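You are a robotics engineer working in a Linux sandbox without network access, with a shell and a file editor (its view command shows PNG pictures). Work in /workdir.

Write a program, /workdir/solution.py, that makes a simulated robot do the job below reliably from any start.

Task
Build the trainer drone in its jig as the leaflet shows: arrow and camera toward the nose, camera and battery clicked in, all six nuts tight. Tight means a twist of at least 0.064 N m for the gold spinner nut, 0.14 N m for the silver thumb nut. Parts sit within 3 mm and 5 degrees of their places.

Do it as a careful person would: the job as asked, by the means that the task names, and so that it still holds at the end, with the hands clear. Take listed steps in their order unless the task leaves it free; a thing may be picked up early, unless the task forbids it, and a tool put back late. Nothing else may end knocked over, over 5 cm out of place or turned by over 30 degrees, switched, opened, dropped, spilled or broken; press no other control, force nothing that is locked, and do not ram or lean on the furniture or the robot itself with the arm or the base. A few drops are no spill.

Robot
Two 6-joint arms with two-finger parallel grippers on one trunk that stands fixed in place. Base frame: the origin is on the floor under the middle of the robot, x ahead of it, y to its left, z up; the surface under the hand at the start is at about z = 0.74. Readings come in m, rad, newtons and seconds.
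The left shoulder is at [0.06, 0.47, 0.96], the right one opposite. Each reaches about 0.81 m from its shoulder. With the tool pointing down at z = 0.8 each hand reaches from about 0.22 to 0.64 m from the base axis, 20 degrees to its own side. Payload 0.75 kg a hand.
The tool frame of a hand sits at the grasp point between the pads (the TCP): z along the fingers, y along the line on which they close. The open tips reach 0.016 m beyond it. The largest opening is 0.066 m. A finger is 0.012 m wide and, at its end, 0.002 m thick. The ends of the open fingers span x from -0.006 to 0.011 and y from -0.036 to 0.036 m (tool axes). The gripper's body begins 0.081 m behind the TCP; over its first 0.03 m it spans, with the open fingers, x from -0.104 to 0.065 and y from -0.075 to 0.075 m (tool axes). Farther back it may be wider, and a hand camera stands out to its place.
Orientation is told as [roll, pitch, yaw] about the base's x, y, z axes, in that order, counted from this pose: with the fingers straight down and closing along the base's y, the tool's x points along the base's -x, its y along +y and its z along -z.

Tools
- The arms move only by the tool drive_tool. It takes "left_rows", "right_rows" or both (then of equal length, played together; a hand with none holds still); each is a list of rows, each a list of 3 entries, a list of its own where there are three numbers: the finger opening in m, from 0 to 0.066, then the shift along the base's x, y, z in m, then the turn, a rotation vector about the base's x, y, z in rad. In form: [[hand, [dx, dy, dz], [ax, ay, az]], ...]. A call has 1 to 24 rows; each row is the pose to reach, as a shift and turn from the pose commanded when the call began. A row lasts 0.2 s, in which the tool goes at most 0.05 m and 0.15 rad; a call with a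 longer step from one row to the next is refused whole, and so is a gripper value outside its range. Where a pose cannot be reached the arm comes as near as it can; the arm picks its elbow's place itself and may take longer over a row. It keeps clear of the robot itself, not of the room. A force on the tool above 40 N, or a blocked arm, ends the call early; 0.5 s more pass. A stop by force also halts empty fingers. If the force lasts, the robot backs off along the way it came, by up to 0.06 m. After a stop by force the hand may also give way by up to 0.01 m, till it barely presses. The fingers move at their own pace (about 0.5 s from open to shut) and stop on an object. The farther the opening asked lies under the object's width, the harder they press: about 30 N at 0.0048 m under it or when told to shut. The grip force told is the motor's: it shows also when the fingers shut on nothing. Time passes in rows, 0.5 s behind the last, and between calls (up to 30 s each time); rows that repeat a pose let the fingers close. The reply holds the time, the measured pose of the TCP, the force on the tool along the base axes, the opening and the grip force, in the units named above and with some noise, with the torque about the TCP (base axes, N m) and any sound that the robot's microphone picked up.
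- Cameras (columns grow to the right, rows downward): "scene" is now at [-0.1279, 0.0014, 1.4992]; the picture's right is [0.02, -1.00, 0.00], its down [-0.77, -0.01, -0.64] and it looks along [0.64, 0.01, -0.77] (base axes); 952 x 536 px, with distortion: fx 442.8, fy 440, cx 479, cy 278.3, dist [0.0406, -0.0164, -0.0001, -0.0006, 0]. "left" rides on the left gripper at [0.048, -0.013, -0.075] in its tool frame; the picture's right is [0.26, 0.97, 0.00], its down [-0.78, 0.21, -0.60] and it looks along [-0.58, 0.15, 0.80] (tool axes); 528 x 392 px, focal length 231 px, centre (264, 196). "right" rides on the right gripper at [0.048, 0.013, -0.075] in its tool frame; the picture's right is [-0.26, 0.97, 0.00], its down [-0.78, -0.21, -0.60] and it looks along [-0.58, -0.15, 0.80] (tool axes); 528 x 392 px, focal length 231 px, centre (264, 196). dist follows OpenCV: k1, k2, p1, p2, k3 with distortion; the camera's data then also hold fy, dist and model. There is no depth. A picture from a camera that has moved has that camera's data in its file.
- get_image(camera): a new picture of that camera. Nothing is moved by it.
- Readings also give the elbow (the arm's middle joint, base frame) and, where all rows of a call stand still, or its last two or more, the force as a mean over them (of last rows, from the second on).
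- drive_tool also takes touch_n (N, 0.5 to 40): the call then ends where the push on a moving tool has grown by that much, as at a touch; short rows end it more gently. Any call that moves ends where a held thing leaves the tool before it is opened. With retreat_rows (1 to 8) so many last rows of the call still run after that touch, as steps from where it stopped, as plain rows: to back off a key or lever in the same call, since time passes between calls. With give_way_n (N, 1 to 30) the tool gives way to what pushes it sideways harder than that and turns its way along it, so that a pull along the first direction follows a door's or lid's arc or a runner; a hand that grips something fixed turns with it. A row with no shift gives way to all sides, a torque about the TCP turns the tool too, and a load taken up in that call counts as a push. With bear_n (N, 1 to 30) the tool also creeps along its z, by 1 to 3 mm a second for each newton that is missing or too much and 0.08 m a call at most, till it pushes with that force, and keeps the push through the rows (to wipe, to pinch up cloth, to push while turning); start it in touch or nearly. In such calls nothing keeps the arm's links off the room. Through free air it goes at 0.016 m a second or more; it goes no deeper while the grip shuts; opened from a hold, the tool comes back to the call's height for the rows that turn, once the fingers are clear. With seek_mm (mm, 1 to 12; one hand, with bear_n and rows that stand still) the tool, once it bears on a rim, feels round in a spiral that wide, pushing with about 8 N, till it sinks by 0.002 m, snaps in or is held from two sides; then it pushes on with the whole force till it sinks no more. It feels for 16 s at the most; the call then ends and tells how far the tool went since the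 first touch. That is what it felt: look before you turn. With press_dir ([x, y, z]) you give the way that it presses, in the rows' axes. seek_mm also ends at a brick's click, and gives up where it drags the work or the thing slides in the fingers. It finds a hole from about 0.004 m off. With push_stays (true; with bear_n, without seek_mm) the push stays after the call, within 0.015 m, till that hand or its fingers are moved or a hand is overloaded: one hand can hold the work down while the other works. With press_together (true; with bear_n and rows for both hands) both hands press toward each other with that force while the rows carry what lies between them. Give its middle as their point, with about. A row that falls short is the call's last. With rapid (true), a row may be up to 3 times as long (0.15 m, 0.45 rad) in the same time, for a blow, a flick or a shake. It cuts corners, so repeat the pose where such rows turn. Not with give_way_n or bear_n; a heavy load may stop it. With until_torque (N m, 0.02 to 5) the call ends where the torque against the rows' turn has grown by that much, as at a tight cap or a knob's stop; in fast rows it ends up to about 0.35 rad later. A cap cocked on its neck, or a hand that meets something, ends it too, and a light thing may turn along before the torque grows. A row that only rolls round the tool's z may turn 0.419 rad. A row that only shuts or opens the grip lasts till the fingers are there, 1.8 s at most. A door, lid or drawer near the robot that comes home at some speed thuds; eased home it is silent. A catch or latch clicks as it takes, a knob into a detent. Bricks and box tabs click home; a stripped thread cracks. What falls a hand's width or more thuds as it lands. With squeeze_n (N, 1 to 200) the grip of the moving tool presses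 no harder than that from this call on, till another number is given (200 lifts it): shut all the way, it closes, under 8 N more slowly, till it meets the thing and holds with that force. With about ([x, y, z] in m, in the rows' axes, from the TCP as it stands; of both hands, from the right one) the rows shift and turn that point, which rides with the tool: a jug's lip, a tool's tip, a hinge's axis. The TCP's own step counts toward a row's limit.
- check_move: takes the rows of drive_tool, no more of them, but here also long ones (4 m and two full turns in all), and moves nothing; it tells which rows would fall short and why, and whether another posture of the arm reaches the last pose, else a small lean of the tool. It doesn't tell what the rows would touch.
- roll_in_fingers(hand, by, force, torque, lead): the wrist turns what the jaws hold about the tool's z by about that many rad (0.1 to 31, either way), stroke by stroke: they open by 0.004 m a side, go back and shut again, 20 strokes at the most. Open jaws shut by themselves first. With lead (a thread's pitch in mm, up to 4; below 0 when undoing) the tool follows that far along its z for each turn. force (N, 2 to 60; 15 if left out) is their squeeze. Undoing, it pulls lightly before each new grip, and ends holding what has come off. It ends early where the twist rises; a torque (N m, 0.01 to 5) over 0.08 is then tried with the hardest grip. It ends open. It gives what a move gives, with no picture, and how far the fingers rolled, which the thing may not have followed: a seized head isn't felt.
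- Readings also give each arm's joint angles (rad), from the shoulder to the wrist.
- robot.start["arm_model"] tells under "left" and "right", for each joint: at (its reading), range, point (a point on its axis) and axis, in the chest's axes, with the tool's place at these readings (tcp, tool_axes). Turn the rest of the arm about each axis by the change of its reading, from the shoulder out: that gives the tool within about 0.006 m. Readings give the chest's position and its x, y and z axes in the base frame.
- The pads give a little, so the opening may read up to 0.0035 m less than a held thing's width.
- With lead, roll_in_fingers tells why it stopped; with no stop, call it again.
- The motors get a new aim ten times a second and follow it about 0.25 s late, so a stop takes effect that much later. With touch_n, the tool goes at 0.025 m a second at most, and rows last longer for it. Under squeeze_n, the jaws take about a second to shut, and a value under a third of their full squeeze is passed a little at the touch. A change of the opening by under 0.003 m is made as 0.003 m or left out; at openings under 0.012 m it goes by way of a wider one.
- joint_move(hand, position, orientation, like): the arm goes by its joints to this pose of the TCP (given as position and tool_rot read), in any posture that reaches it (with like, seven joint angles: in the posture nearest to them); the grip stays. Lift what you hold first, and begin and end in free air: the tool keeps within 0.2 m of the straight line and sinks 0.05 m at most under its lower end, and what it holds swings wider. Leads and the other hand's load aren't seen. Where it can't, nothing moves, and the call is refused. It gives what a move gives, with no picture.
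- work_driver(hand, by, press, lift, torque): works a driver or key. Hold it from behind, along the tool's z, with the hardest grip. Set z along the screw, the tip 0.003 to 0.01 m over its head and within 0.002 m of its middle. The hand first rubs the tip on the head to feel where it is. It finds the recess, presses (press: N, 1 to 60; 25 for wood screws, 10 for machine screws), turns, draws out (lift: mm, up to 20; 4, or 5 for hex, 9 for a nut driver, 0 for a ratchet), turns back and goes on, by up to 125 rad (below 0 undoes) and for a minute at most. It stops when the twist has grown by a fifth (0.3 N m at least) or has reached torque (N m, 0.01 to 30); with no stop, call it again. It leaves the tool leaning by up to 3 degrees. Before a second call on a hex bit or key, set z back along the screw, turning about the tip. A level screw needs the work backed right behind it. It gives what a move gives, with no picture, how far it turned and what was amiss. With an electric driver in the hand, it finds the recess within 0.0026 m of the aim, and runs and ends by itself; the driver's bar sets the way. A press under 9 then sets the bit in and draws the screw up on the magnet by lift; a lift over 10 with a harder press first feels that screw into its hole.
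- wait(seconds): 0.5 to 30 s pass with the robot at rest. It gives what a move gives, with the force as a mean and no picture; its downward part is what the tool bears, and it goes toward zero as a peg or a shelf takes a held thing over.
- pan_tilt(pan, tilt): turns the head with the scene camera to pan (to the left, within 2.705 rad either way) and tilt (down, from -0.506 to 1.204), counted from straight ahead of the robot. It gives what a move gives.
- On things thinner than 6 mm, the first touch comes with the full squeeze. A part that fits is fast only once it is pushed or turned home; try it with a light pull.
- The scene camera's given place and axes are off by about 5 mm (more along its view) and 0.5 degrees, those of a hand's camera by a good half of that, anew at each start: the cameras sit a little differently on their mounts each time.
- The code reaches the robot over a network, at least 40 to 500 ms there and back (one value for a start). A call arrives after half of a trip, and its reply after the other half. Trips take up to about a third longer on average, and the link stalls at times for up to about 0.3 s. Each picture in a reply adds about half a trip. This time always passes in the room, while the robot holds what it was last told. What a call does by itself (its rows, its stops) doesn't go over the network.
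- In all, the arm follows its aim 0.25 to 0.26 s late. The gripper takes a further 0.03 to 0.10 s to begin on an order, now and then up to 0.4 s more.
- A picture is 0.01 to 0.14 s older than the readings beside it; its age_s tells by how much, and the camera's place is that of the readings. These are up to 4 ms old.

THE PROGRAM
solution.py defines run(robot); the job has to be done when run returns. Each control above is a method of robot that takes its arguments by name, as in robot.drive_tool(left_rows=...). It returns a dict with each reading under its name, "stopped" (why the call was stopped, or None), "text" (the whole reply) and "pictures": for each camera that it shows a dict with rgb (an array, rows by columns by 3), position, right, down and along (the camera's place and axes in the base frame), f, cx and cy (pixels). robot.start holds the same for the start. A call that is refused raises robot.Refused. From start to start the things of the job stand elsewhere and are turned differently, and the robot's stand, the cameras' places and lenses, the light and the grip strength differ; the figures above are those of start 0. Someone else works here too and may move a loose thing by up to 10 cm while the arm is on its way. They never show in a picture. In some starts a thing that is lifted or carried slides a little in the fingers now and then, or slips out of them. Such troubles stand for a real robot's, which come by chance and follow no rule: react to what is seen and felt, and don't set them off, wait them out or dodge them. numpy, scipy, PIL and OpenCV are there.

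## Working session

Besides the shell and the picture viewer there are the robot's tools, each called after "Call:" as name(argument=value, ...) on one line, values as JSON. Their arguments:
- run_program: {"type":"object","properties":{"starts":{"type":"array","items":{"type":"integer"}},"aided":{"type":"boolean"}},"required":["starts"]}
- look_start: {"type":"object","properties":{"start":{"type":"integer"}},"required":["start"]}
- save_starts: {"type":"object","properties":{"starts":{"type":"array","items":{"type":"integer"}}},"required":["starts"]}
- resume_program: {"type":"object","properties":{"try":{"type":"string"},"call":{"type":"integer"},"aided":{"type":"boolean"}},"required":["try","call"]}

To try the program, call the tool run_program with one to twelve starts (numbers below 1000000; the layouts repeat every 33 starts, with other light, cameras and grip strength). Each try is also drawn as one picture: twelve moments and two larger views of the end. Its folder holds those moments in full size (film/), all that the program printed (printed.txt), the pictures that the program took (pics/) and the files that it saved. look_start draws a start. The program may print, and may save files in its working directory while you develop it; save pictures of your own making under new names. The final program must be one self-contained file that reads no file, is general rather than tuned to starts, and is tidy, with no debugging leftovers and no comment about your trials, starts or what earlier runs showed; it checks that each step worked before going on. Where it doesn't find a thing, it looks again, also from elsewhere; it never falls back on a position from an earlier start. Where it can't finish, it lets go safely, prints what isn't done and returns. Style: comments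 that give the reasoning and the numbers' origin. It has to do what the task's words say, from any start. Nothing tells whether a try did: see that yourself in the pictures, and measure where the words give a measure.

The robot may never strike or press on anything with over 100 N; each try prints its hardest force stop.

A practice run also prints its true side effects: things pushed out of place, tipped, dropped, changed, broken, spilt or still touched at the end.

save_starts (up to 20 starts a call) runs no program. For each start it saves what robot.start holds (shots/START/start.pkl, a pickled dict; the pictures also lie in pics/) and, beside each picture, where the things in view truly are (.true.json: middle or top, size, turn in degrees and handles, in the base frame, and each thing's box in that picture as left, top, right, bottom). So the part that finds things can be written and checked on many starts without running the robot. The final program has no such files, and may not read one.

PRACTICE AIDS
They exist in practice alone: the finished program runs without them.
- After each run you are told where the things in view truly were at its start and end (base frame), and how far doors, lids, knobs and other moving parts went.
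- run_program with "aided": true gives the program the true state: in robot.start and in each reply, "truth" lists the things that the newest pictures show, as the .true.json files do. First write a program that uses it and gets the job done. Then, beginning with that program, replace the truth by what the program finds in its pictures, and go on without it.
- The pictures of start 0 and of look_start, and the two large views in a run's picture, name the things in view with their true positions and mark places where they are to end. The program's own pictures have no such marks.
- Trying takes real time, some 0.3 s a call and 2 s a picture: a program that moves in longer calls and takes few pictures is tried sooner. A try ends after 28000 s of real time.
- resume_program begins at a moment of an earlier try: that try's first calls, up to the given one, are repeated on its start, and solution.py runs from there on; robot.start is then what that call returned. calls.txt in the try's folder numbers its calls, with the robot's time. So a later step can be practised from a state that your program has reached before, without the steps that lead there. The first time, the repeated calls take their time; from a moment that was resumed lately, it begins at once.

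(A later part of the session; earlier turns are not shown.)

```bash
cd /workdir; cat tmp/rp.py; python tmp/rp.py 042_start131 right 538-552; python tmp/rp.py 042_start122 left 914-933; sed -n 540,548p runs/042_start131/calls.txt | cut -c1-300
```

```text
import sys,glob
run=glob.glob('runs/'+sys.argv[1]+'*')[0];side=sys.argv[2];a,b=map(int,sys.argv[3].split('-'))
keys=[side+'_'+k for k in (sys.argv[4].split(',') if len(sys.argv)>4 else('pos','wrist','width'))]
for blk in open(run+'/replies.txt').read().split('--- ')[1:]:
    L=blk.split('\n');n=int(L[0].split()[0])
    if a<=n<=b: print(L[0][:60],'|',' '.join(l.split(': ',1)[1] for l in L if l.startswith(tuple(keys))),[l[:150] for l in L[1:] if not l.startswith(('left','right','clock','chest','head pan','stops so')) and l])
539 drive_tool {} | [0.5538, -0.1113, 0.8345] [-21.3, -11.3, 0.7] 0.0188 []
540 drive_tool {} | [0.5548, -0.1099, 0.8269] [7.9, 3.6, 8.4] 0.0188 []
542 drive_tool {} | [0.5549, -0.1099, 0.8269] [-8.9, -4.6, 6.3] 0.0188 []
543 drive_tool {} | [0.5584, -0.1123, 0.8272] [7.2, 1.6, -0.6] 0.0302 []
544 drive_tool {} | [0.5576, -0.1133, 0.8754] [-1.3, -1.4, -9.1] 0.0308 []
545 drive_tool {} | [0.5525, -0.0982, 0.8574] [3.4, 4.0, 4.6] 0.0338 []
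547 drive_tool {} | [0.5557, -0.0984, 0.8434] [9.1, 14.9, 14.2] 0.0302 []
549 drive_tool {} | [0.5607, -0.1081, 0.841] [-11.9, -7.3, 7.4] 0.0296 []
550 drive_tool {} | [0.5608, -0.1081, 0.8409] [-10.9, -7.3, 8.6] 0.0296 []
552 drive_tool {} | [0.5606, -0.1078, 0.8409] [-25.8, -13.3, 7.9] 0.0296 []
914 drive_tool {} | [0.4459, 0.1505, 0.8281] [-13.1, 8.9, 10.4] 0.0177 []
916 drive_tool {} | [0.4463, 0.1494, 0.8285] [-20.9, 17.6, 11.3] 0.0177 []
917 drive_tool {} | [0.446, 0.1495, 0.8286] [1.6, -1.7, -0.2] 0.0296 []
918 drive_tool {} | [0.4451, 0.1486, 0.877] [0.3, 0.1, -8.4] 0.0296 []
919 drive_tool {} | [0.4563, 0.1454, 0.8543] [2.9, -1.4, 5.7] 0.0325 []
921 drive_tool {} | [0.4541, 0.1451, 0.8302] [3.0, -1.9, 5.7] 0.0296 []
923 drive_tool {} | [0.4561, 0.1487, 0.8283] [7.2, -7.3, 6.0] 0.0296 []
925 drive_tool {'squeeze_n': 10, 'until_torque': 0.8} | [0.4532, 0.1468, 0.8274] [16.4, -13.6, -4.0] 0.0182 []
926 drive_tool {} | [0.4529, 0.1425, 0.8313] [1.1, 0.6, 0.2] 0.0281 ['stopped in row 12 (left hand): the arm was blocked (hand on something outside); the commanded pose is now the measured one']
927 drive_tool {} | [0.4489, 0.1384, 0.8312] [-1.4, -2.2, 0.1] 0.0398 []
928 drive_tool {} | [0.4445, 0.1397, 0.8682] [3.8, -4.8, -11.7] 0.0403 []
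929 drive_tool {} | [0.4448, 0.1397, 0.869] [5.4, -5.0, -11.5] 0.0403 []
930 drive_tool {} | [0.5108, 0.1455, 0.8498] [4.8, -5.5, 3.1] 0.0234 []
931 drive_tool {} | [0.5092, 0.1455, 0.8332] [-11.7, 6.4, 3.9] 0.019 []
932 drive_tool {'bear_n': 12, 'press_dir': [0, 0, -1]} | [0.5124, 0.1413, 0.8263] [6.4, -6.7, 16.7] 0.0182 []
933 drive_tool {'bear_n': 1, 'press_dir': [0, 0, -1]} | [0.5103, 0.1436, 0.8263] [-5.2, 1.6, 6.3] 0.0182 []
540 1215.4 s drive_tool
541 1215.8 s get_image
542 1217.9 s drive_tool
543 1220.4 s drive_tool
544 1223.3 s drive_tool
545 1229.4 s drive_tool
546 1229.8 s get_image
547 1232.7 s drive_tool
548 1233.1 s get_image
```

```bash
cd /workdir; cat tmp/nv.py; ls runs/042_start131/notes | awk -F_ '$1>=530 && $1<=570' | head -40; ls runs/042_start131/film
```

```text
"""nv.py run cols size(auto crop px or scale) patterns... -> tmp/m.png"""
import sys;sys.path.insert(0,'/workdir/dev')
from dbg import *;from parts import *
K={k.name:k.shape for k in list(KIT)+[JIG,RACK,PEG_BOARD,LEAFLET]}
def loadnote(f):
    d,B,O=pickle.load(open(f,'rb'));v=View.__new__(View);v.__dict__.update(d);v.covered=np.zeros(v.rgb.shape[:2],np.uint8)
    dec=lambda L:[(K[s] if isinstance(s,str) else Shape(s),T) for s,T in L]
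    return v,dec(B),dec(O)
if __name__=='__main__':
    run=glob.glob(f'/workdir/runs/{sys.argv[1]}*')[0];sc=float(sys.argv[3]);ims=[]
    for pat in sys.argv[4:]:
        if '-' in pat and pat.replace('-','').isdigit():
            a,b=map(int,pat.split('-'));F=[f for f in sorted(glob.glob(run+'/notes/*')) if a<=int(f.split('/')[-1][:4])<=b]
        else: F=sorted(glob.glob(f'{run}/notes/*{pat}*'))
        for f in F:
            v,B,O=loadnote(f);n=f.split('/')[-1][:-4];crop=None
            if sc>20 and B:
                uv=v.pixels(apply(B[0][1],np.vstack([B[0][0].a,B[0][0].b])));c=np.r_[np.maximum(uv.min(0)-30,0),np.minimum(uv.max(0)+30,v.size)].astype(int)
                if min(c[2]-c[0],c[3]-c[1])>10: crop=c
            ims.append(draw(v,B,sc,crop,O,n[:4]+n[9:]))
    mont(ims,'/workdir/tmp/m.png',int(sys.argv[2]));print(len(ims))
0531_0160_held-thumb-nut.pkl
0533_0161_held-thumb-nut.pkl
0533_0162_sight.pkl
0535_0163_held-thumb-nut.pkl
0535_0164_sight.pkl
0538_0165_held-thumb-nut.pkl
0538_0166_sight.pkl
0541_0167_held-thumb-nut.pkl
0541_0168_sight.pkl
0546_0169_nut.pkl
0551_0170_nut.pkl
0551_0171_nut.pkl
0561_0172_nut.pkl
0566_0173_nut.pkl
0566_0174_nut.pkl
00_0s.png
01_85s.png
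02_212s.png
03_434s.png
04_747s.png
05_1034s.png
06_1494s.png
07_1922s.png
08_2205s.png
09_2473s.png
10_3041s.png
11_3443s.png
```

```bash
cd /workdir; python tmp/nv.py 042_start131 2 1.6 0541_0168 0546 0551
```

```text
4
```

View /workdir/tmp/m.png

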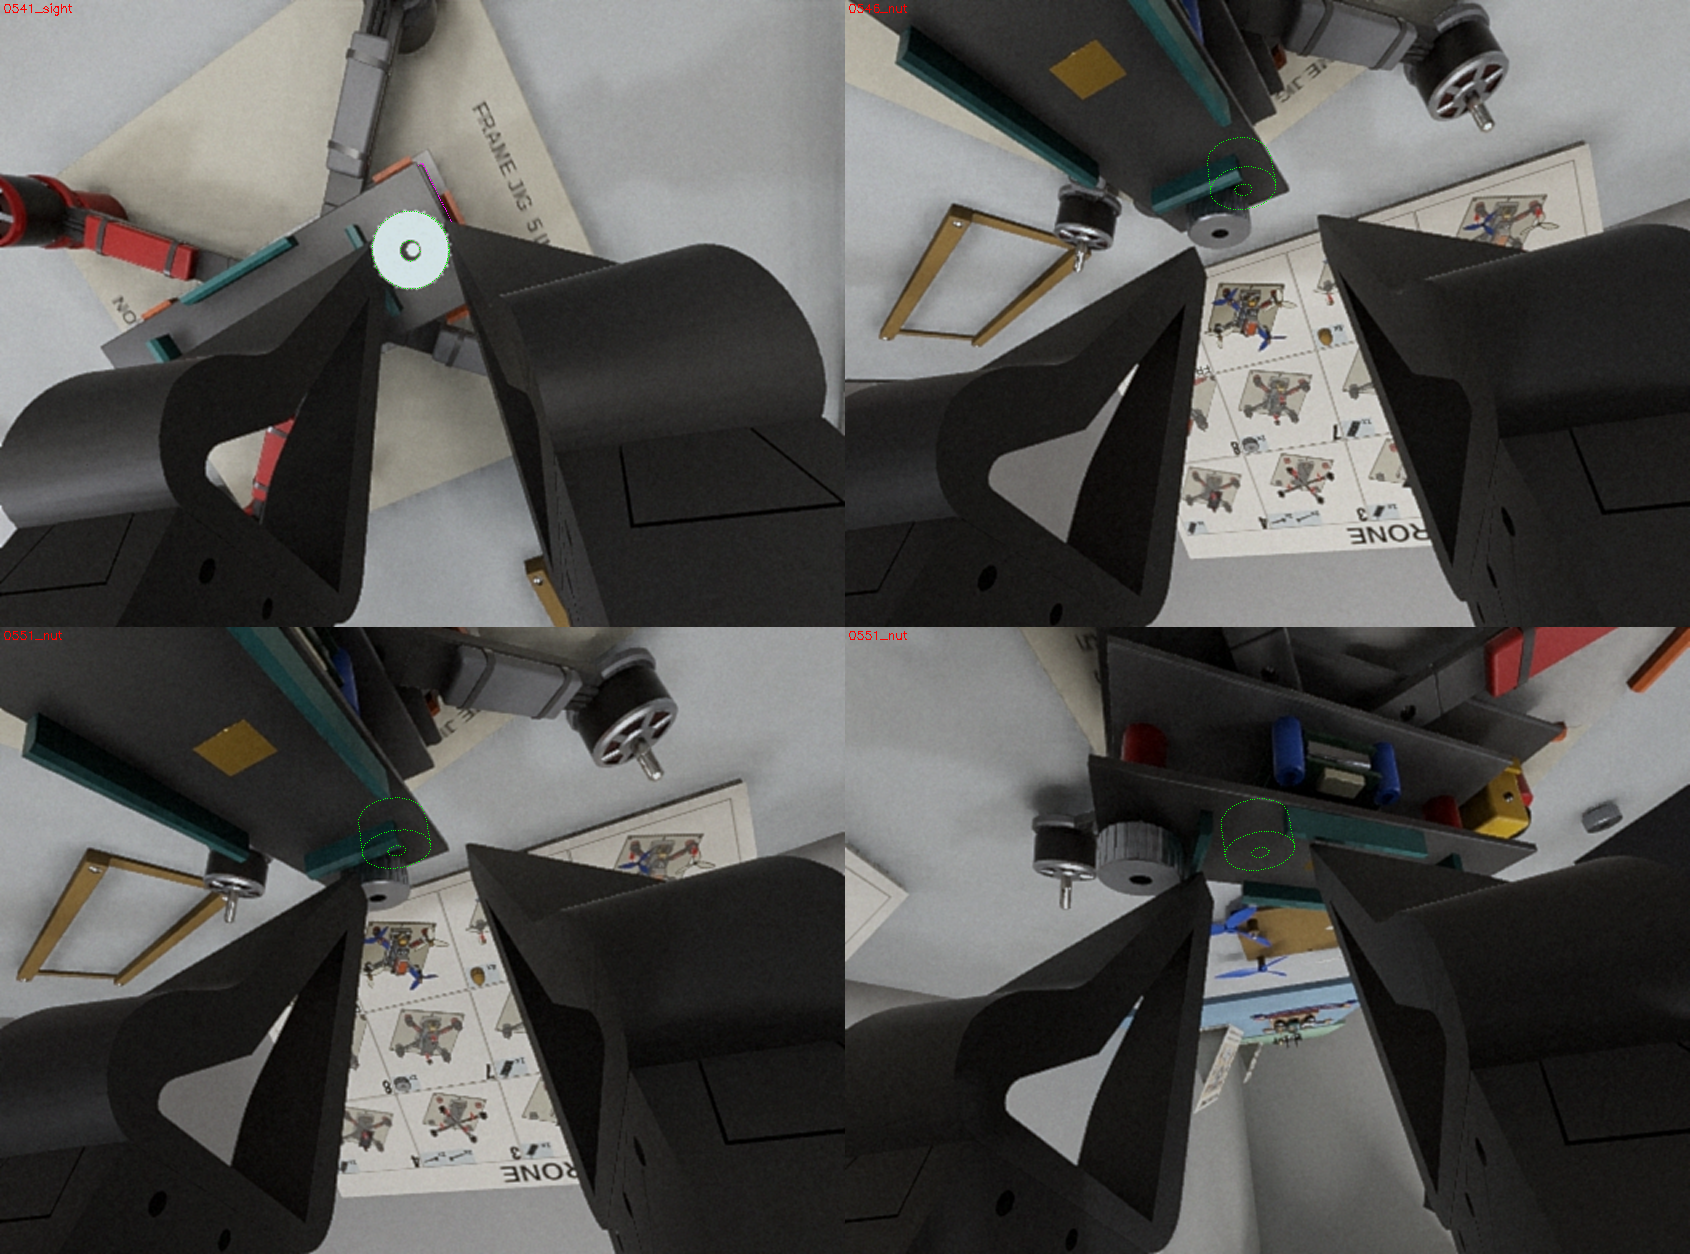

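```bash
cd /workdir; cat tmp/ld.py; cat dev/dlog.py; ls runs/042_start131/pics | sed -n 300,310p; ls runs/042_start131/marks | head -50 | tr '\n' ' '
```

```text
import sys,glob;sys.path.insert(0,'/workdir/dev')
from build import *
import dlog
np.set_printoptions(precision=3,suppress=True,linewidth=200)
def marks(run): return sorted(int(f.split('/')[-1][:-4]) for f in glob.glob(f'/workdir/runs/{run}/marks/*'))
def ld(run,call=None):
    M=marks(run);c=M[0] if call is None else max(m for m in M if m<=call)
    b=dlog.restore(f'/workdir/runs/{run}/marks/{c}.pkl',None);return b
import json,os
from PIL import Image
def pic(run,call):
    f=[f for f in glob.glob(f'/workdir/runs/{run}/pics/{call:03d}_*.png')]
    if not f: return None,None
    d=json.load(open(f[0][:-3]+'json'));d={k:np.array(v) if isinstance(v,list) else v for k,v in d.items()};d['rgb']=np.array(Image.open(f[0]).convert('RGB'));return f[0].split('_')[-1][:-4],d
def shots_of(b,run,a,z,width=None):
    out=[]
    for c in range(a,z+1):
        side,d=pic(run,c)
        if side in('left','right'):
            h=next(h for h in b.hands if h.side==side);h.width=WIDEST if width is None else width;s=Shot(h,d);s.call=c;out.append(s)
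    return out
def scene_of(b,run,c):
    d=pic(run,c)[1];v=View(d,table_colour(View(d,1.0)));v.T=b.scene_error@v.T;return v
"""development only: logging, overlay pictures, checkpoints"""
import numpy as np,pickle,sys,time,math
class S: t0=time.time();calls=0;n=0;on=False;truth={};clock=0;pics=True;stop=None
def show(T):
    from geo import turn_of
    return '['+' '.join(f'{x*1e3:.1f}' for x in T[:3,3])+' | '+' '.join(f'{math.degrees(x):.1f}' for x in turn_of(T))+']'
def log(*a):
    if S.on: print(f'{S.calls:4d}',*[f'{x:.2f}' if isinstance(x,float) else np.round(x,3) if isinstance(x,np.ndarray) else x for x in a],flush=True)
def note(tag,view,bodies,others=[]):
    if not(S.on and S.pics): return
    S.n+=1;import copy
    v=dict(rgb=view.rgb,white=view.white,T=view.T,f=view.f,centre=view.centre,size=view.size)
    import os;os.makedirs('notes',exist_ok=True)
    from parts import KIT,JIG,RACK,PEG_BOARD,LEAFLET
    names={id(k.shape):k.name for k in list(KIT)+[JIG,RACK,PEG_BOARD,LEAFLET]}
    enc=lambda L:[(names.get(id(s)) or s.solids,T) for s,T in L]
    pickle.dump((v,enc(bodies),enc(others)),open(f'notes/{S.calls:04d}_{S.n:04d}_{tag.replace(" ","-")}.pkl','wb'))
class P(pickle.Pickler):
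    def persistent_id(s,o):
        if type(o).__name__=='Kind': return ('kind',o.name)
        if type(o).__name__=='Proxy': return ('robot',0)
class U(pickle.Unpickler):
    def persistent_load(s,p):
        from parts import KIT,JIG,RACK,PEG_BOARD,LEAFLET
        return s.robot if p[0]=='robot' else {k.name:k for k in list(KIT)+[JIG,RACK,PEG_BOARD,LEAFLET]}[p[1]]
class Done(BaseException): pass
def mark(b,tag):
    if not S.on: return
    import os;os.makedirs('marks',exist_ok=True)
    P(open(f'marks/{S.calls}.pkl','wb')).dump(b);log('MARK',tag,f'clock {S.clock:.0f} cpu {time.process_time():.0f} wall {time.time()-S.t0:.0f} step {getattr(b,"done",-1)}')
    if S.stop and S.stop(b,tag): raise Done
def restore(path,robot):
    u=U(open(path,'rb'));u.robot=robot;S.calls=int(path.split('/')[-1][:-4]);return u.load()
class Proxy:
    def __init__(s,r): s.r=r;s.start=r.start;s.Refused=r.Refused;s.f=open('replies.txt','w')
    def __getattr__(s,name):
        def call(**k):
            S.calls+=1
            try: o=getattr(s.r,name)(**k)
            except s.r.Refused as e: log('REFUSED',name,e);raise
            S.clock=o.get('clock',S.clock)
            if o.get('truth'):
                S.truth=o['truth']
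                with open('truth.txt','a') as f: f.write(f'{S.calls} '+'; '.join(f"{t['name']} {t.get('centre')} z{t.get('foot_top_z')} y{t.get('yaw')} t{t.get('tilt')}" for t in S.truth)+'\n')
            if name!='get_image': s.f.write(f'--- {S.calls} {name} { {a:b for a,b in k.items() if "rows" not in a} }\n{o["text"]}\n');s.f.flush()
            if o.get('stopped'): log('STOP',name,o['stopped'])
            for l in o['text'].split('\n'):
                if 'heard' in l: log('SOUND',l)
            return o
        return call
def truth(name,seat,near=.06):
    t=sorted([t for t in S.truth if name in t['name']],key=lambda t:math.dist(t['centre'][:2],seat[:2,3]))
    return t and math.dist(t[0]['centre'][:2],seat[:2,3])<near and (t[0]['centre'][:2],t[0]['foot_top_z'][0],t[0]['yaw'],t[0]['tilt']) or ''
1290_right.png
1295_right.json
1295_right.png
1297_right.json
1297_right.png
129_right.json
129_right.png
1300_right.json
1300_right.png
1302_right.json
1302_right.png
107.pkl 1073.pkl 1097.pkl 1124.pkl 1136.pkl 1152.pkl 1215.pkl 122.pkl 1236.pkl 1298.pkl 130.pkl 1319.pkl 137.pkl 1381.pkl 1401.pkl 1463.pkl 1484.pkl 153.pkl 1546.pkl 166.pkl 173.pkl 188.pkl 207.pkl 214.pkl 227.pkl 235.pkl 241.pkl 256.pkl 267.pkl 273.pkl 288.pkl 305.pkl 312.pkl 326.pkl 348.pkl 370.pkl 425.pkl 434.pkl 452.pkl 473.pkl 482.pkl 489.pkl 502.pkl 510.pkl 517.pkl 531.pkl 541.pkl 555.pkl 566.pkl 647.pkl 
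```

```bash
cd /workdir; cat dev/plan.py
```

```text
from bench import *
#--
HOVER = 0.05
# The jig is screwed to the bench this far behind its front edge. Before that edge stands the robot's own deck.
BENCH_FRONT = 0.243
OWN_DECK = Shape([box(0, 195, -800, 800, 700, 840, BLACK)]), np.eye(4)


def skin(low, high, spacing):
    """Points all over the sides and the first end of a four-sided loft."""
    low, high = np.array(low, float), np.array(high, float)
    u, v, w = (np.linspace(0, 1, int(length / spacing) + 2) for length in (
        norm(high[1] - high[0]), norm(high[3] - high[0]), norm(high[0] - low[0])))
    u, v, w = (x.reshape(-1, 1) for x in np.meshgrid(u, v, w))
    c = low[:, None] * (1 - w) + high[:, None] * w
    points = (c[0] * (1 - u) + c[1] * u) * (1 - v) + (c[3] * (1 - u) + c[2] * u) * v
    return points[((u % 1 == 0) | (v % 1 == 0) | (w == 0)).ravel()] * MM


def hand_points():
    """Points on the hand in the tool's frame, and with which finger each moves (1, -1, or 0 for none).

    The blocks are the rail, the unused camera, the wrist and the hand's camera, each grown by 3 mm.
    """
    rings = [[(x0, y0, z), (x1, y0, z), (x1, y1, z), (x0, y1, z)] for z, x0, x1, y0, y1 in FINGER_SECTIONS]
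    finger = np.vstack([skin(a, b, spacing) for a, b, spacing in zip(rings, rings[1:], (4.5, 7, 9, 10))])
    blocks = np.vstack([skin(*([(x0, -y, z), (x1, -y, z), (x1, y, z), (x0, y, z)] for z in (z0, z1)), spacing)
                        for x0, x1, y, z0, z1, spacing in ((-40, 28, 78, -72, -108, 9), (-107, -52, 24, -78, -133, 9),
                                                           (-38, 38, 33, -108, -200, 20), (34, 62, 26, -61, -89, 9))])
    sides = np.r_[np.ones(len(finger)), -np.ones(len(finger)), np.zeros(len(blocks))]
    return np.vstack([finger, finger * (1, -1, 1), blocks]).astype(np.float32), sides.astype(np.float32)


HAND, FINGER_SIDE = hand_points()
CORNERS = np.unique((HAND @ np.array([(x, y, z) for x in (-2, -1, -0.3, 0.3, 1, 2) for y in (-0.3, 0.3) for z in (1,)]).T).argmax(0))


def hand_at(tools, openings, some=slice(None)):
    """The hand's points for a stack of tool poses."""
    tools = np.asarray(tools, np.float32)
    spread = np.multiply.outer(np.broadcast_to(openings, len(tools)) / 2, FINGER_SIDE[some]).astype(np.float32)
    return HAND[some] @ tools[:, :3, :3].transpose(0, 2, 1) + tools[:, None, :3, 3] + spread[..., None] * tools[:, None, :3, 1]


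class Room:
    """A map of how high things stand on the bench, in cells of 1 mm. Hands come and go from above."""

    CORNER, CELLS = np.array([0.1, -0.8]), np.array([950, 1600])

    def __init__(self, bodies):
        self.maps = {0: np.full(self.CELLS, TABLE, np.float32)}
        for shape, T in bodies + [OWN_DECK]:
            for (low, high, _, _), normals, offsets in zip(shape.solids, shape.normals, shape.offsets):
                corners = apply(T, np.vstack([low, high]))
                cells = np.rint((corners[:, :2] - self.CORNER) / MM).astype(np.int32)
                (i0, j0), (i1, j1) = np.clip([cells.min(0), cells.max(0) + 1], 0, self.CELLS)
                if i0 == i1 or j0 == j1:
                    continue
                inside = np.zeros((i1 - i0, j1 - j0), np.uint8)
                cv2.fillConvexPoly(inside, cv2.convexHull((cells - (i0, j0))[:, ::-1].astype(np.int32)), 1)
                x, y = np.ogrid[i0:i1, j0:j1]
                x, y, top = x * MM + self.CORNER[0] - T[0, 3], y * MM + self.CORNER[1] - T[1, 3], corners[:, 2].max()
                for n, offset in zip(normals @ T[:3, :3].T, offsets):
                    if n[2] > 0.2:
                        top = np.minimum(top, T[2, 3] + (offset - n[0] * x - n[1] * y) / n[2])
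                patch = self.maps[0][i0:i1, j0:j1]
                np.maximum(patch, top * inside, out=patch)

    def headroom(self, points, margin):
        """The least height of each set of points above all that lies within margin (mm) of them."""
        if margin not in self.maps:
            self.maps[margin] = cv2.dilate(self.maps[0], cv2.getStructuringElement(cv2.MORPH_ELLIPSE, (2 * margin + 1,) * 2))
        i, j = (np.clip((points[..., k] - np.float32(self.CORNER[k] - MM / 2)) * np.float32(1 / MM), 0, self.CELLS[k] - 1)
                .astype(np.int32) for k in (0, 1))
        return (points[..., 2] - self.maps[margin][i, j]).min(-1)


def square_grips(kind):
    """The tool's poses in a part's frame, turned round each hold's closing axis as far as the part leaves room."""
    rows = []
    for centre, axis, width, cost in kind.holds:
        ahead = -UP if abs(axis[2]) < 0.5 else np.array([0, 1.0, 0])
        for angle in np.radians(np.arange(-180, 180, 6)):
            z = rot(axis * angle) @ ahead
            R = np.column_stack([np.cross(axis, z), axis, z])
            if any((lie @ z)[2] < -0.45 for lie in kind.rests + kind.falls if abs(lie[2] @ axis) < 0.5) or z[2] < -0.45:
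                rows.append((pose(R, centre - R @ PAD), centre, width, cost))
    T, _, width, _ = (np.array(column) for column in zip(*rows))
    free = np.ones(len(T), bool)
    for first in range(0, len(T), 100):
        points = hand_at(T[first:first + 100], width[first:first + 100] + 6 * MM)
        for ball, normals, offsets in zip(kind.shape.balls, kind.shape.normals, kind.shape.offsets):
            grip, point = np.nonzero(((points - ball[:3].astype(np.float32)) ** 2).sum(-1) < (ball[3] + MM) ** 2)
            free[first + grip[(points[grip, point] @ normals.T - offsets).max(1) < 0.3 * MM]] = False
    return [row for row, ok in zip(rows, free) if ok]


def hub_grips(kind):
    """A propeller's blades leave no room for a fingertip's whole width, and a sloping blade twists out of a grip.

    So the tool leans, and the low corners of its tips pinch the hub: one on the low side of a blade's root, the
    other in the gap opposite. They stand 3.5 mm over the hub's foot, where the first lies on the blade.
    """
    s, rows = 1 if kind is BLUE_PROP else -1, []
    for blade in (0, 120, 240):
        for aside, cost in ((13, 0.3), (21, 0.0), (28, 0.3)):
            toward = s * rot_z(math.radians(blade - s * aside))[:, 1]
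            for lean in np.radians(np.arange(12, 47, 4)):
                z, edge = -toward * math.sin(lean) - UP * math.cos(lean), toward * math.cos(lean) - UP * math.sin(lean)
                for x in (edge, -edge):
                    R = np.column_stack([x, np.cross(z, x), z])
                    pad = (3.5 * UP - 5.3 * edge - 3 * z) * MM
                    rows.append((pose(R, pad - R @ PAD), 5 * MM * UP, 12.6 * MM, cost + 3 * max(0, 0.35 - lean, lean - 0.62)))
    return rows


def blade_grips(kind):
    """Where the hub is shut in, a blade is pinched edge to edge, far out where it slopes least, to move it clear."""
    s, rows = 1 if kind is BLUE_PROP else -1, []
    for blade in np.radians((0, 120, 240)):
        for lean in np.radians(np.arange(0, 45, 4)):
            for facing in (0, math.pi):
                R = rot_z(blade) @ rot_x(0.1 * s) @ rot_y(-lean) @ DOWN @ rot_z(facing)
                pad = rot_z(blade) @ (46, s, 2.5 + 3 * math.cos(lean) + 5 * math.sin(lean)) * MM
                rows.append((pose(R, pad - R @ PAD), rot_z(blade) @ (46, s, 4.5) * MM, 16.5 * MM, ROUGH + 1))
    return rows


class Grips:
    """All ways to hold a kind: the tool's pose in the part's frame, the point between the pads, the width, a cost."""

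    def __init__(self, kind):
        rows = hub_grips(kind) + blade_grips(kind) if kind in PROPS else square_grips(kind)
        self.T, self.centre, self.width, self.cost = (np.array(column) for column in zip(*rows))

    def like(self, grip):
        """Which grips are much the same as one of them."""
        return (norm(self.centre - self.centre[grip]) < 5 * MM) & (norm(self.T[:, :3, 1:3] - self.T[grip, :3, 1:3]).max(1) < 0.25)


GRIPS = {}


def grips_of(kind):
    if kind not in GRIPS:
        GRIPS[kind] = Grips(kind)
    return GRIPS[kind]


def strain(hand, tools):
    """A cost for how near each pose takes the arm to its limits; infinite beyond them."""
    q = hand.joints_for(tools)
    slack = np.minimum(q - LOWEST, HIGHEST - q) / (0.2, 0.08, 0.35, 0.3, 0.3, 0.15)
    return np.where(reachable(q), (np.maximum(0, 1 - slack) ** 2).sum(-1), np.inf)


def ease(hand, kind, T, exact=False):
    """The cost of each grip on a part at pose T, the things round it aside.

    Where the place has to be exact, it also counts how flat the camera looks at it, and whether the camera shows
    the points that have to fit.
    """
    grips = grips_of(kind)
    tools = T @ grips.T
    cost = np.full(len(tools), np.inf)
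    k = np.flatnonzero((tools[:, 2, 2] < -0.5) & (abs(tools[:, 2, 1]) < 0.6) & ((grips.cost < ROUGH) | (not exact)))
    k = k[hand_at(tools[k], grips.width[k], CORNERS)[..., 2].min(1, initial=9) > TABLE - 0.5 * MM]
    tools = tools[k]
    above = tools + np.outer(np.r_[UP, 0], [0, 0, 0, max(HOVER, exact * (kind.entry + 0.015))])
    flat = 1 - unit(tools[:, :3, :3] @ (hand.mount[:3, 3] - PAD))[:, 2]
    cost[k] = (grips.cost[k] / 2 + (2.0 if exact else 1.3) * np.maximum(strain(hand, tools), strain(hand, above))
               + 1.5 * (1 + tools[:, 2, 2]) + (1.5 if exact else 0.5) * flat)
    if exact:
        seen = ((kind.marks - grips.T[k, None, :3, 3]) @ grips.T[k, :3, :3] - hand.mount[:3, 3]) @ hand.mount[:3, :3]
        u, v = (seen[..., axis] / np.maximum(seen[..., 2], MM) * 231 for axis in (0, 1))
        # The shut fingers fill the picture from 35 px above its middle down, but for the gap between them.
        hidden = (abs(u) > 250) | (v < -185) | ((v > -35 + 0.3 * abs(u)) & (abs(u) > 20))
        cost[k] += 1.2 * hidden.mean(1)
    return cost


def crowding(room, tools, width):
    """A cost for how near the hand, its fingers open by 4 mm a side or shut, comes to things; infinite if it touches."""
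    cost = np.zeros(len(tools))
    for first in range(0, len(tools), 100):
        k = slice(first, first + 100)
        points = np.hstack([hand_at(tools[k], width[k] + 8 * MM), hand_at(tools[k], width[k], slice(0, 2 * (FINGER_SIDE > 0).sum(), 2))])
        cost[k] = sum(price * (room.headroom(points, margin) < -0.5 * MM) for margin, price in ((3, 1.0), (6, 0.4), (10, 0.15)))
        cost[k][room.headroom(points, 1) < -0.5 * MM] = np.inf
    return cost


def cheapest(kind, cost, places, batch=60, most=900):
    """The grip that costs least once the crowding at some places, each a room and the part's pose in it, is added."""
    grips, best, pick = grips_of(kind), np.inf, None
    order = np.argsort(cost)[:most]
    order = order[np.isfinite(cost[order])]
    for first in range(0, len(order), batch):
        k = order[first:first + batch]
        total = cost[k]
        for room, T in places:
            k, total = k[total < best], total[total < best]
            total = total + crowding(room, T @ grips.T[k], grips.width[k])
        if len(k) and total.min() < best:
            best, pick = total.min(), k[total.argmin()]
    return best, pick


class Move:
    """One carry: a hand takes a part with a grip and sets it down at a pose."""

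    def __init__(self, cost, hand, grip, goal, final):
        self.cost, self.hand, self.grip, self.goal, self.final = cost, hand, grip, goal, final


def direct(hands, part, seats, room, penalty):
    """The best way to take a part straight to one of its seats."""
    moves = []
    for hand in hands:
        take = ease(hand, part.kind, part.T) + penalty
        for seat in seats:
            cost, grip = cheapest(part.kind, take + ease(hand, part.kind, seat, True), [(room, part.T), (room, seat)])
            moves.append(Move(cost, hand, grip, seat, True))
    return min(moves, key=lambda move: move.cost)


def resting_places(kind, room, jig, turns):
    """Free spots of the bench, spread out and as near as may be to where both hands reach, each with a cost."""
    spots = np.stack(np.meshgrid(np.arange(0.26, 0.62, 0.01), np.arange(-0.45, 0.451, 0.01)), -1).reshape(-1, 2)
    far = np.max([norm(spots - shoulder[:2]) for shoulder in SHOULDER.values()], 0)
    # What slips out of the fingers near the bench's edge may end on the floor.
    risk = 1.5 * np.maximum(0, 1 - (spots[:, 0] - jig[0, 3] + BENCH_FRONT) / 0.13) ** 2
    outline = np.vstack([kind.shape.a[::len(kind.shape.a) // 40 + 1], kind.shape.core])
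    places = []
    for R in turns:
        lying = np.array([kind.resting(rot_z(yaw) @ R) for yaw in np.radians(np.arange(0, 360, 30 if kind.fold < 2 else 15))])
        free, roomy = np.zeros((2, len(spots), len(lying)), bool)
        for k, T in enumerate(lying):
            points = (apply(T, outline) * (1, 1, 0) + np.pad(spots, ((0, 0), (0, 1)), constant_values=TABLE)[:, None])
            feet = apply(T, kind.shape.a)
            front = spots[:, 0] + feet[feet[:, 2] < TABLE + 0.5 * MM, 0].min()
            free[:, k] = (room.headroom(points, 6) > -0.5 * MM) & (front > jig[0, 3] - BENCH_FRONT + 0.025)
            roomy[:, k] = room.headroom(points, 20) > -0.5 * MM
        worth = np.where(free.any(1), 0.3 * free.mean(1) + 0.2 * (free & roomy).mean(1) - 3 * far - risk, -np.inf)
        # Ten spots, or more of them where each allows only a few turns of the part.
        enough = len(places) + 100
        for count in range(30):
            i = worth.argmax()
            if np.isinf(worth[i]) or count >= 10 and len(places) > enough:
                break
            places += [(shifted(T, (*spots[i], 0)), risk[i] + 0.3 * ~ok) for T, ok in zip(lying[free[i]], roomy[i][free[i]])]
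            worth[norm(spots - spots[i]) < 0.055] = -np.inf
    return places


# A stop on the way costs time and adds a chance of dropping the part.
STOP = 1.5


def by_relay(hands, part, seats, room, later, jig, penalty):
    """The best first carry of a way that sets the part down, where the later room is free, and takes it up anew.

    The way may have up to three stops: to turn a part over, or to change hands. The crowding at a stop is slow to work
    out, so that is done only once the stop is on what then seems the best way.
    """
    kind, grips = part.kind, grips_of(part.kind)

    def costs(room, T, exact=False):
        """A table by hand and grip."""
        cost = np.array([ease(hand, kind, T, exact) for hand in hands], np.float32)
        k = np.flatnonzero(np.isfinite(cost).any(0))
        cost[:, k] += crowding(room, T @ grips.T[k], grips.width[k]) if room else 0
        return cost

    take, give = costs(room, part.T) + penalty, np.min([costs(room, seat, True) for seat in seats], 0)
    fallen = all((part.T[2, :3] * R[2]).sum() < 0.7 for R in kind.rests) and kind.fold
    places = resting_places(kind, later, jig, kind.rests + kind.falls * bool(fallen))
    here, tight = np.array([costs(None, T) for T, _ in places]), np.array([cost for _, cost in places])
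    worked_out = set()
    while places:
        # finishes[n] is what it costs to finish from each grip with n more stops at the most.
        finishes, onwards = [give], []
        for _ in range(3):
            onwards.append((here + finishes[-1]).min((1, 2)) + tight)
            finishes.append(np.minimum(give, (here + (onwards[-1] + STOP)[:, None, None]).min(0)))
        totals = (here + take).min((1, 2)) + onwards[2]
        way = [totals.argmin()]
        if np.isinf(totals[way[0]]):
            break
        for n in (2, 1):
            hand, grip = np.unravel_index((here[way[-1]] + finishes[n]).argmin(), give.shape)
            if finishes[n][hand, grip] < give[hand, grip]:
                way.append((here[:, hand, grip] + onwards[n - 1]).argmin())
        if worked_out.issuperset(way):
            hand, grip = np.unravel_index((here[way[0]] + take).argmin(), give.shape)
            return Move(totals[way[0]], hands[hand], grip, places[way[0]][0], False)
        for k in set(way) - worked_out:
            here[k] = costs(later, places[k][0])
        worked_out.update(way)
    return Move(np.inf, None, None, None, False)


def next_move(hands, part, seats, room, jig, penalty):
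    straight = direct(hands, part, seats, room, penalty)
    if straight.cost < 3.0:
        return straight
    stop = by_relay(hands, part, seats, room, room, jig, penalty)
    return straight if straight.cost < stop.cost + STOP else stop


def seats_in(jig):
    """The leaflet's steps in their order, each a kind and where it goes. The jig's x runs to the tail."""
    def at(x, y, z, degrees=0):
        return jig @ pose(rot_z(math.radians(degrees)), np.array([x, y, z]) * MM)

    arms, clamp = DECK + PLATE, DECK + PLATE + BAR
    tray, prop = clamp + TUBE, arms + MOTOR
    motors = {d: MOTOR_X * rot_z(math.radians(d))[:2, 0] for d in (45, -45, 135, -135)}
    return ([(BOTTOM, at(0, 0, DECK))]
            + [(GREY_ARM if abs(d) < 90 else RED_ARM, at(0, 0, arms, d)) for d in motors]
            + [(CLAMP_PLATE, at(0, 0, clamp)), (CAMERA, at(SOCKET_X, 0, arms)), (BOARD, at(0, 0, clamp + 2)), (TRAY, at(0, 0, tray))]
            + [(THUMB_NUT, at(x, 0, tray + PLATE)) for x in (STUD_X, -STUD_X)] + [(BATTERY, at(0, 0, tray + PLATE))]
            + [(BLUE_PROP if d in (45, -135) else WHITE_PROP, at(*xy, prop)) for d, xy in motors.items()]
            + [(SPINNER, at(*xy, prop + HUB)) for xy in motors.values()])


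def alike(kind, seat):
    """All poses in which a part does as well as in a seat. A propeller or a nut may be turned anyhow."""
    count = kind.fold if kind.fold in (1, 2) else 24
    return [seat @ pose(rot_z(2 * math.pi * k / count)) for k in range(count)]
```

```bash
cd /workdir; grep -E "^(538|541|546|548|551) " runs/042_start131/truth.txt | cut -c1-900; awk '/^--- 543/,/^--- 547/' runs/042_start131/replies.txt | grep -E "^---|right_(joint|tool|pos|wrist|ft)" | cut -c1-150
```

```text
538 bottom plate [0.493, -0.099, 0.791] z[0.764, 0.818] y-90.0 t0; red motor arm [0.452, -0.046, 0.787] z[0.767, 0.808] y135.0 t0; red motor arm [0.452, -0.152, 0.787] z[0.767, 0.808] y-135.0 t0; grey motor arm [0.557, -0.046, 0.787] z[0.767, 0.808] y46.0 t0; grey motor arm [0.559, -0.152, 0.787] z[0.767, 0.808] y-44.0 t0; clamp plate [0.505, -0.099, 0.787] z[0.772, 0.803] y90.0 t0; autopilot board [0.505, -0.099, 0.783] z[0.775, 0.792] y-90.0 t0; battery plate [0.505, -0.1, 0.808] z[0.803, 0.813] y90.0 t0; white propeller [0.454, 0.277, 0.764] z[0.76, 0.767] y0.0 t0; blue propeller [0.586, 0.279, 0.764] z[0.76, 0.767] y0.0 t0; white propeller [0.454, 0.141, 0.764] z[0.76, 0.767] y0.0 t0; blue propeller [0.607, 0.151, 0.747] z[0.734, 0.759] y7.0 t9; yellow camera [0.427, -0.099, 0.781] z[0.767, 0.794] y-90.0 t0; silver thumb nut [0.311, 0.044, 0.746] z[0.74, 0.753] y158.0 t0; silver thum
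541 bottom plate [0.493, -0.099, 0.791] z[0.764, 0.818] y-90.0 t0; red motor arm [0.452, -0.046, 0.787] z[0.767, 0.808] y135.0 t0; red motor arm [0.452, -0.152, 0.787] z[0.767, 0.808] y-135.0 t0; grey motor arm [0.557, -0.046, 0.787] z[0.767, 0.808] y46.0 t0; grey motor arm [0.559, -0.152, 0.787] z[0.767, 0.808] y-44.0 t0; clamp plate [0.505, -0.099, 0.787] z[0.772, 0.803] y90.0 t0; autopilot board [0.505, -0.099, 0.783] z[0.775, 0.792] y-90.0 t0; battery plate [0.505, -0.099, 0.808] z[0.803, 0.813] y90.0 t0; white propeller [0.454, 0.277, 0.764] z[0.76, 0.767] y0.0 t0; blue propeller [0.586, 0.279, 0.764] z[0.76, 0.767] y0.0 t0; white propeller [0.454, 0.141, 0.764] z[0.76, 0.767] y0.0 t0; blue propeller [0.607, 0.151, 0.747] z[0.734, 0.759] y7.0 t9; yellow camera [0.427, -0.099, 0.781] z[0.767, 0.794] y-90.0 t0; silver thumb nut [0.311, 0.044, 0.746] z[0.74, 0.753] y158.0 t0; silver th
546 bottom plate [0.499, -0.096, 0.797] z[0.77, 0.824] y-107.0 t0; red motor arm [0.479, -0.028, 0.786] z[0.751, 0.821] y114.0 t14; red motor arm [0.445, -0.141, 0.789] z[0.757, 0.821] y-151.0 t17; grey motor arm [0.579, -0.063, 0.789] z[0.758, 0.819] y28.0 t9; grey motor arm [0.542, -0.17, 0.787] z[0.754, 0.82] y-64.0 t13; clamp plate [0.51, -0.099, 0.8] z[0.782, 0.817] y73.0 t2; autopilot board [0.51, -0.1, 0.796] z[0.787, 0.805] y-107.0 t2; battery plate [0.51, -0.099, 0.82] z[0.813, 0.827] y73.0 t2; white propeller [0.454, 0.277, 0.764] z[0.76, 0.767] y0.0 t0; blue propeller [0.586, 0.279, 0.764] z[0.76, 0.767] y0.0 t0; white propeller [0.454, 0.141, 0.764] z[0.76, 0.767] y0.0 t0; blue propeller [0.607, 0.151, 0.747] z[0.734, 0.759] y7.0 t9; yellow camera [0.435, -0.076, 0.787] z[0.773, 0.8] y-107.0 t0; silver thumb nut [0.311, 0.044, 0.746] z[0.74, 0.753] y158.0 t0; silver thumb nut
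548 bottom plate [0.501, -0.096, 0.797] z[0.77, 0.824] y-107.0 t0; red motor arm [0.481, -0.029, 0.786] z[0.751, 0.821] y115.0 t14; red motor arm [0.448, -0.142, 0.788] z[0.756, 0.821] y-151.0 t18; grey motor arm [0.58, -0.062, 0.788] z[0.757, 0.82] y28.0 t10; grey motor arm [0.545, -0.17, 0.787] z[0.754, 0.82] y-63.0 t13; clamp plate [0.512, -0.1, 0.8] z[0.782, 0.817] y73.0 t2; autopilot board [0.512, -0.1, 0.796] z[0.787, 0.805] y-106.0 t2; battery plate [0.513, -0.099, 0.82] z[0.813, 0.827] y73.0 t2; white propeller [0.454, 0.277, 0.764] z[0.76, 0.767] y0.0 t0; blue propeller [0.586, 0.279, 0.764] z[0.76, 0.767] y0.0 t0; white propeller [0.454, 0.141, 0.764] z[0.76, 0.767] y0.0 t0; blue propeller [0.607, 0.151, 0.747] z[0.734, 0.759] y7.0 t9; yellow camera [0.437, -0.077, 0.787] z[0.773, 0.8] y-107.0 t0; silver thumb nut [0.311, 0.044, 0.746] z[0.74, 0.753] y158.0 t0; silver thumb nut
551 bottom plate [0.527, -0.087, 0.8] z[0.768, 0.832] y-111.0 t4; red motor arm [0.512, -0.018, 0.79] z[0.756, 0.824] y111.0 t15; red motor arm [0.469, -0.127, 0.793] z[0.763, 0.824] y-155.0 t13; grey motor arm [0.607, -0.057, 0.785] z[0.748, 0.821] y25.0 t15; grey motor arm [0.564, -0.164, 0.789] z[0.756, 0.822] y-74.0 t11; clamp plate [0.539, -0.091, 0.802] z[0.78, 0.824] y69.0 t6; autopilot board [0.538, -0.091, 0.798] z[0.787, 0.809] y-111.0 t6; battery plate [0.54, -0.091, 0.822] z[0.811, 0.834] y69.0 t6; white propeller [0.454, 0.277, 0.764] z[0.76, 0.767] y0.0 t0; blue propeller [0.586, 0.279, 0.764] z[0.76, 0.767] y0.0 t0; white propeller [0.454, 0.141, 0.764] z[0.76, 0.767] y0.0 t0; blue propeller [0.607, 0.151, 0.747] z[0.734, 0.759] y7.0 t9; yellow camera [0.465, -0.063, 0.794] z[0.779, 0.808] y-111.0 t4; silver thumb nut [0.311, 0.044, 0.746] z[0.74, 0.753] y158.0 t0; silver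 
--- 543 drive_tool {}
right_position: [0.5584, -0.1123, 0.8272]
right_tool_rot: [0.005, 0.421, -1.838]
right_wrist_force: [7.2, 1.6, -0.6]
right_ft_torque: [-0.07, 0.21, 0.05]
right_joint angles: [0.531, 0.873, 0.0, 1.03, 0.353, 0.955, 2.206]
--- 544 drive_tool {}
right_position: [0.5576, -0.1133, 0.8754]
right_tool_rot: [-0.002, 0.419, -1.836]
right_wrist_force: [-1.3, -1.4, -9.1]
right_ft_torque: [0.24, -0.26, -0.07]
right_joint angles: [0.529, 0.815, 0.0, 0.974, 0.333, 1.072, 2.244]
--- 545 drive_tool {}
right_position: [0.5525, -0.0982, 0.8574]
right_tool_rot: [-0.005, -0.62, -0.496]
right_wrist_force: [3.4, 4.0, 4.6]
right_ft_torque: [-0.14, 0.27, -0.18]
right_joint angles: [0.831, 0.998, 0.0, 0.749, -0.628, 1.293, 1.475]
--- 547 drive_tool {}
```

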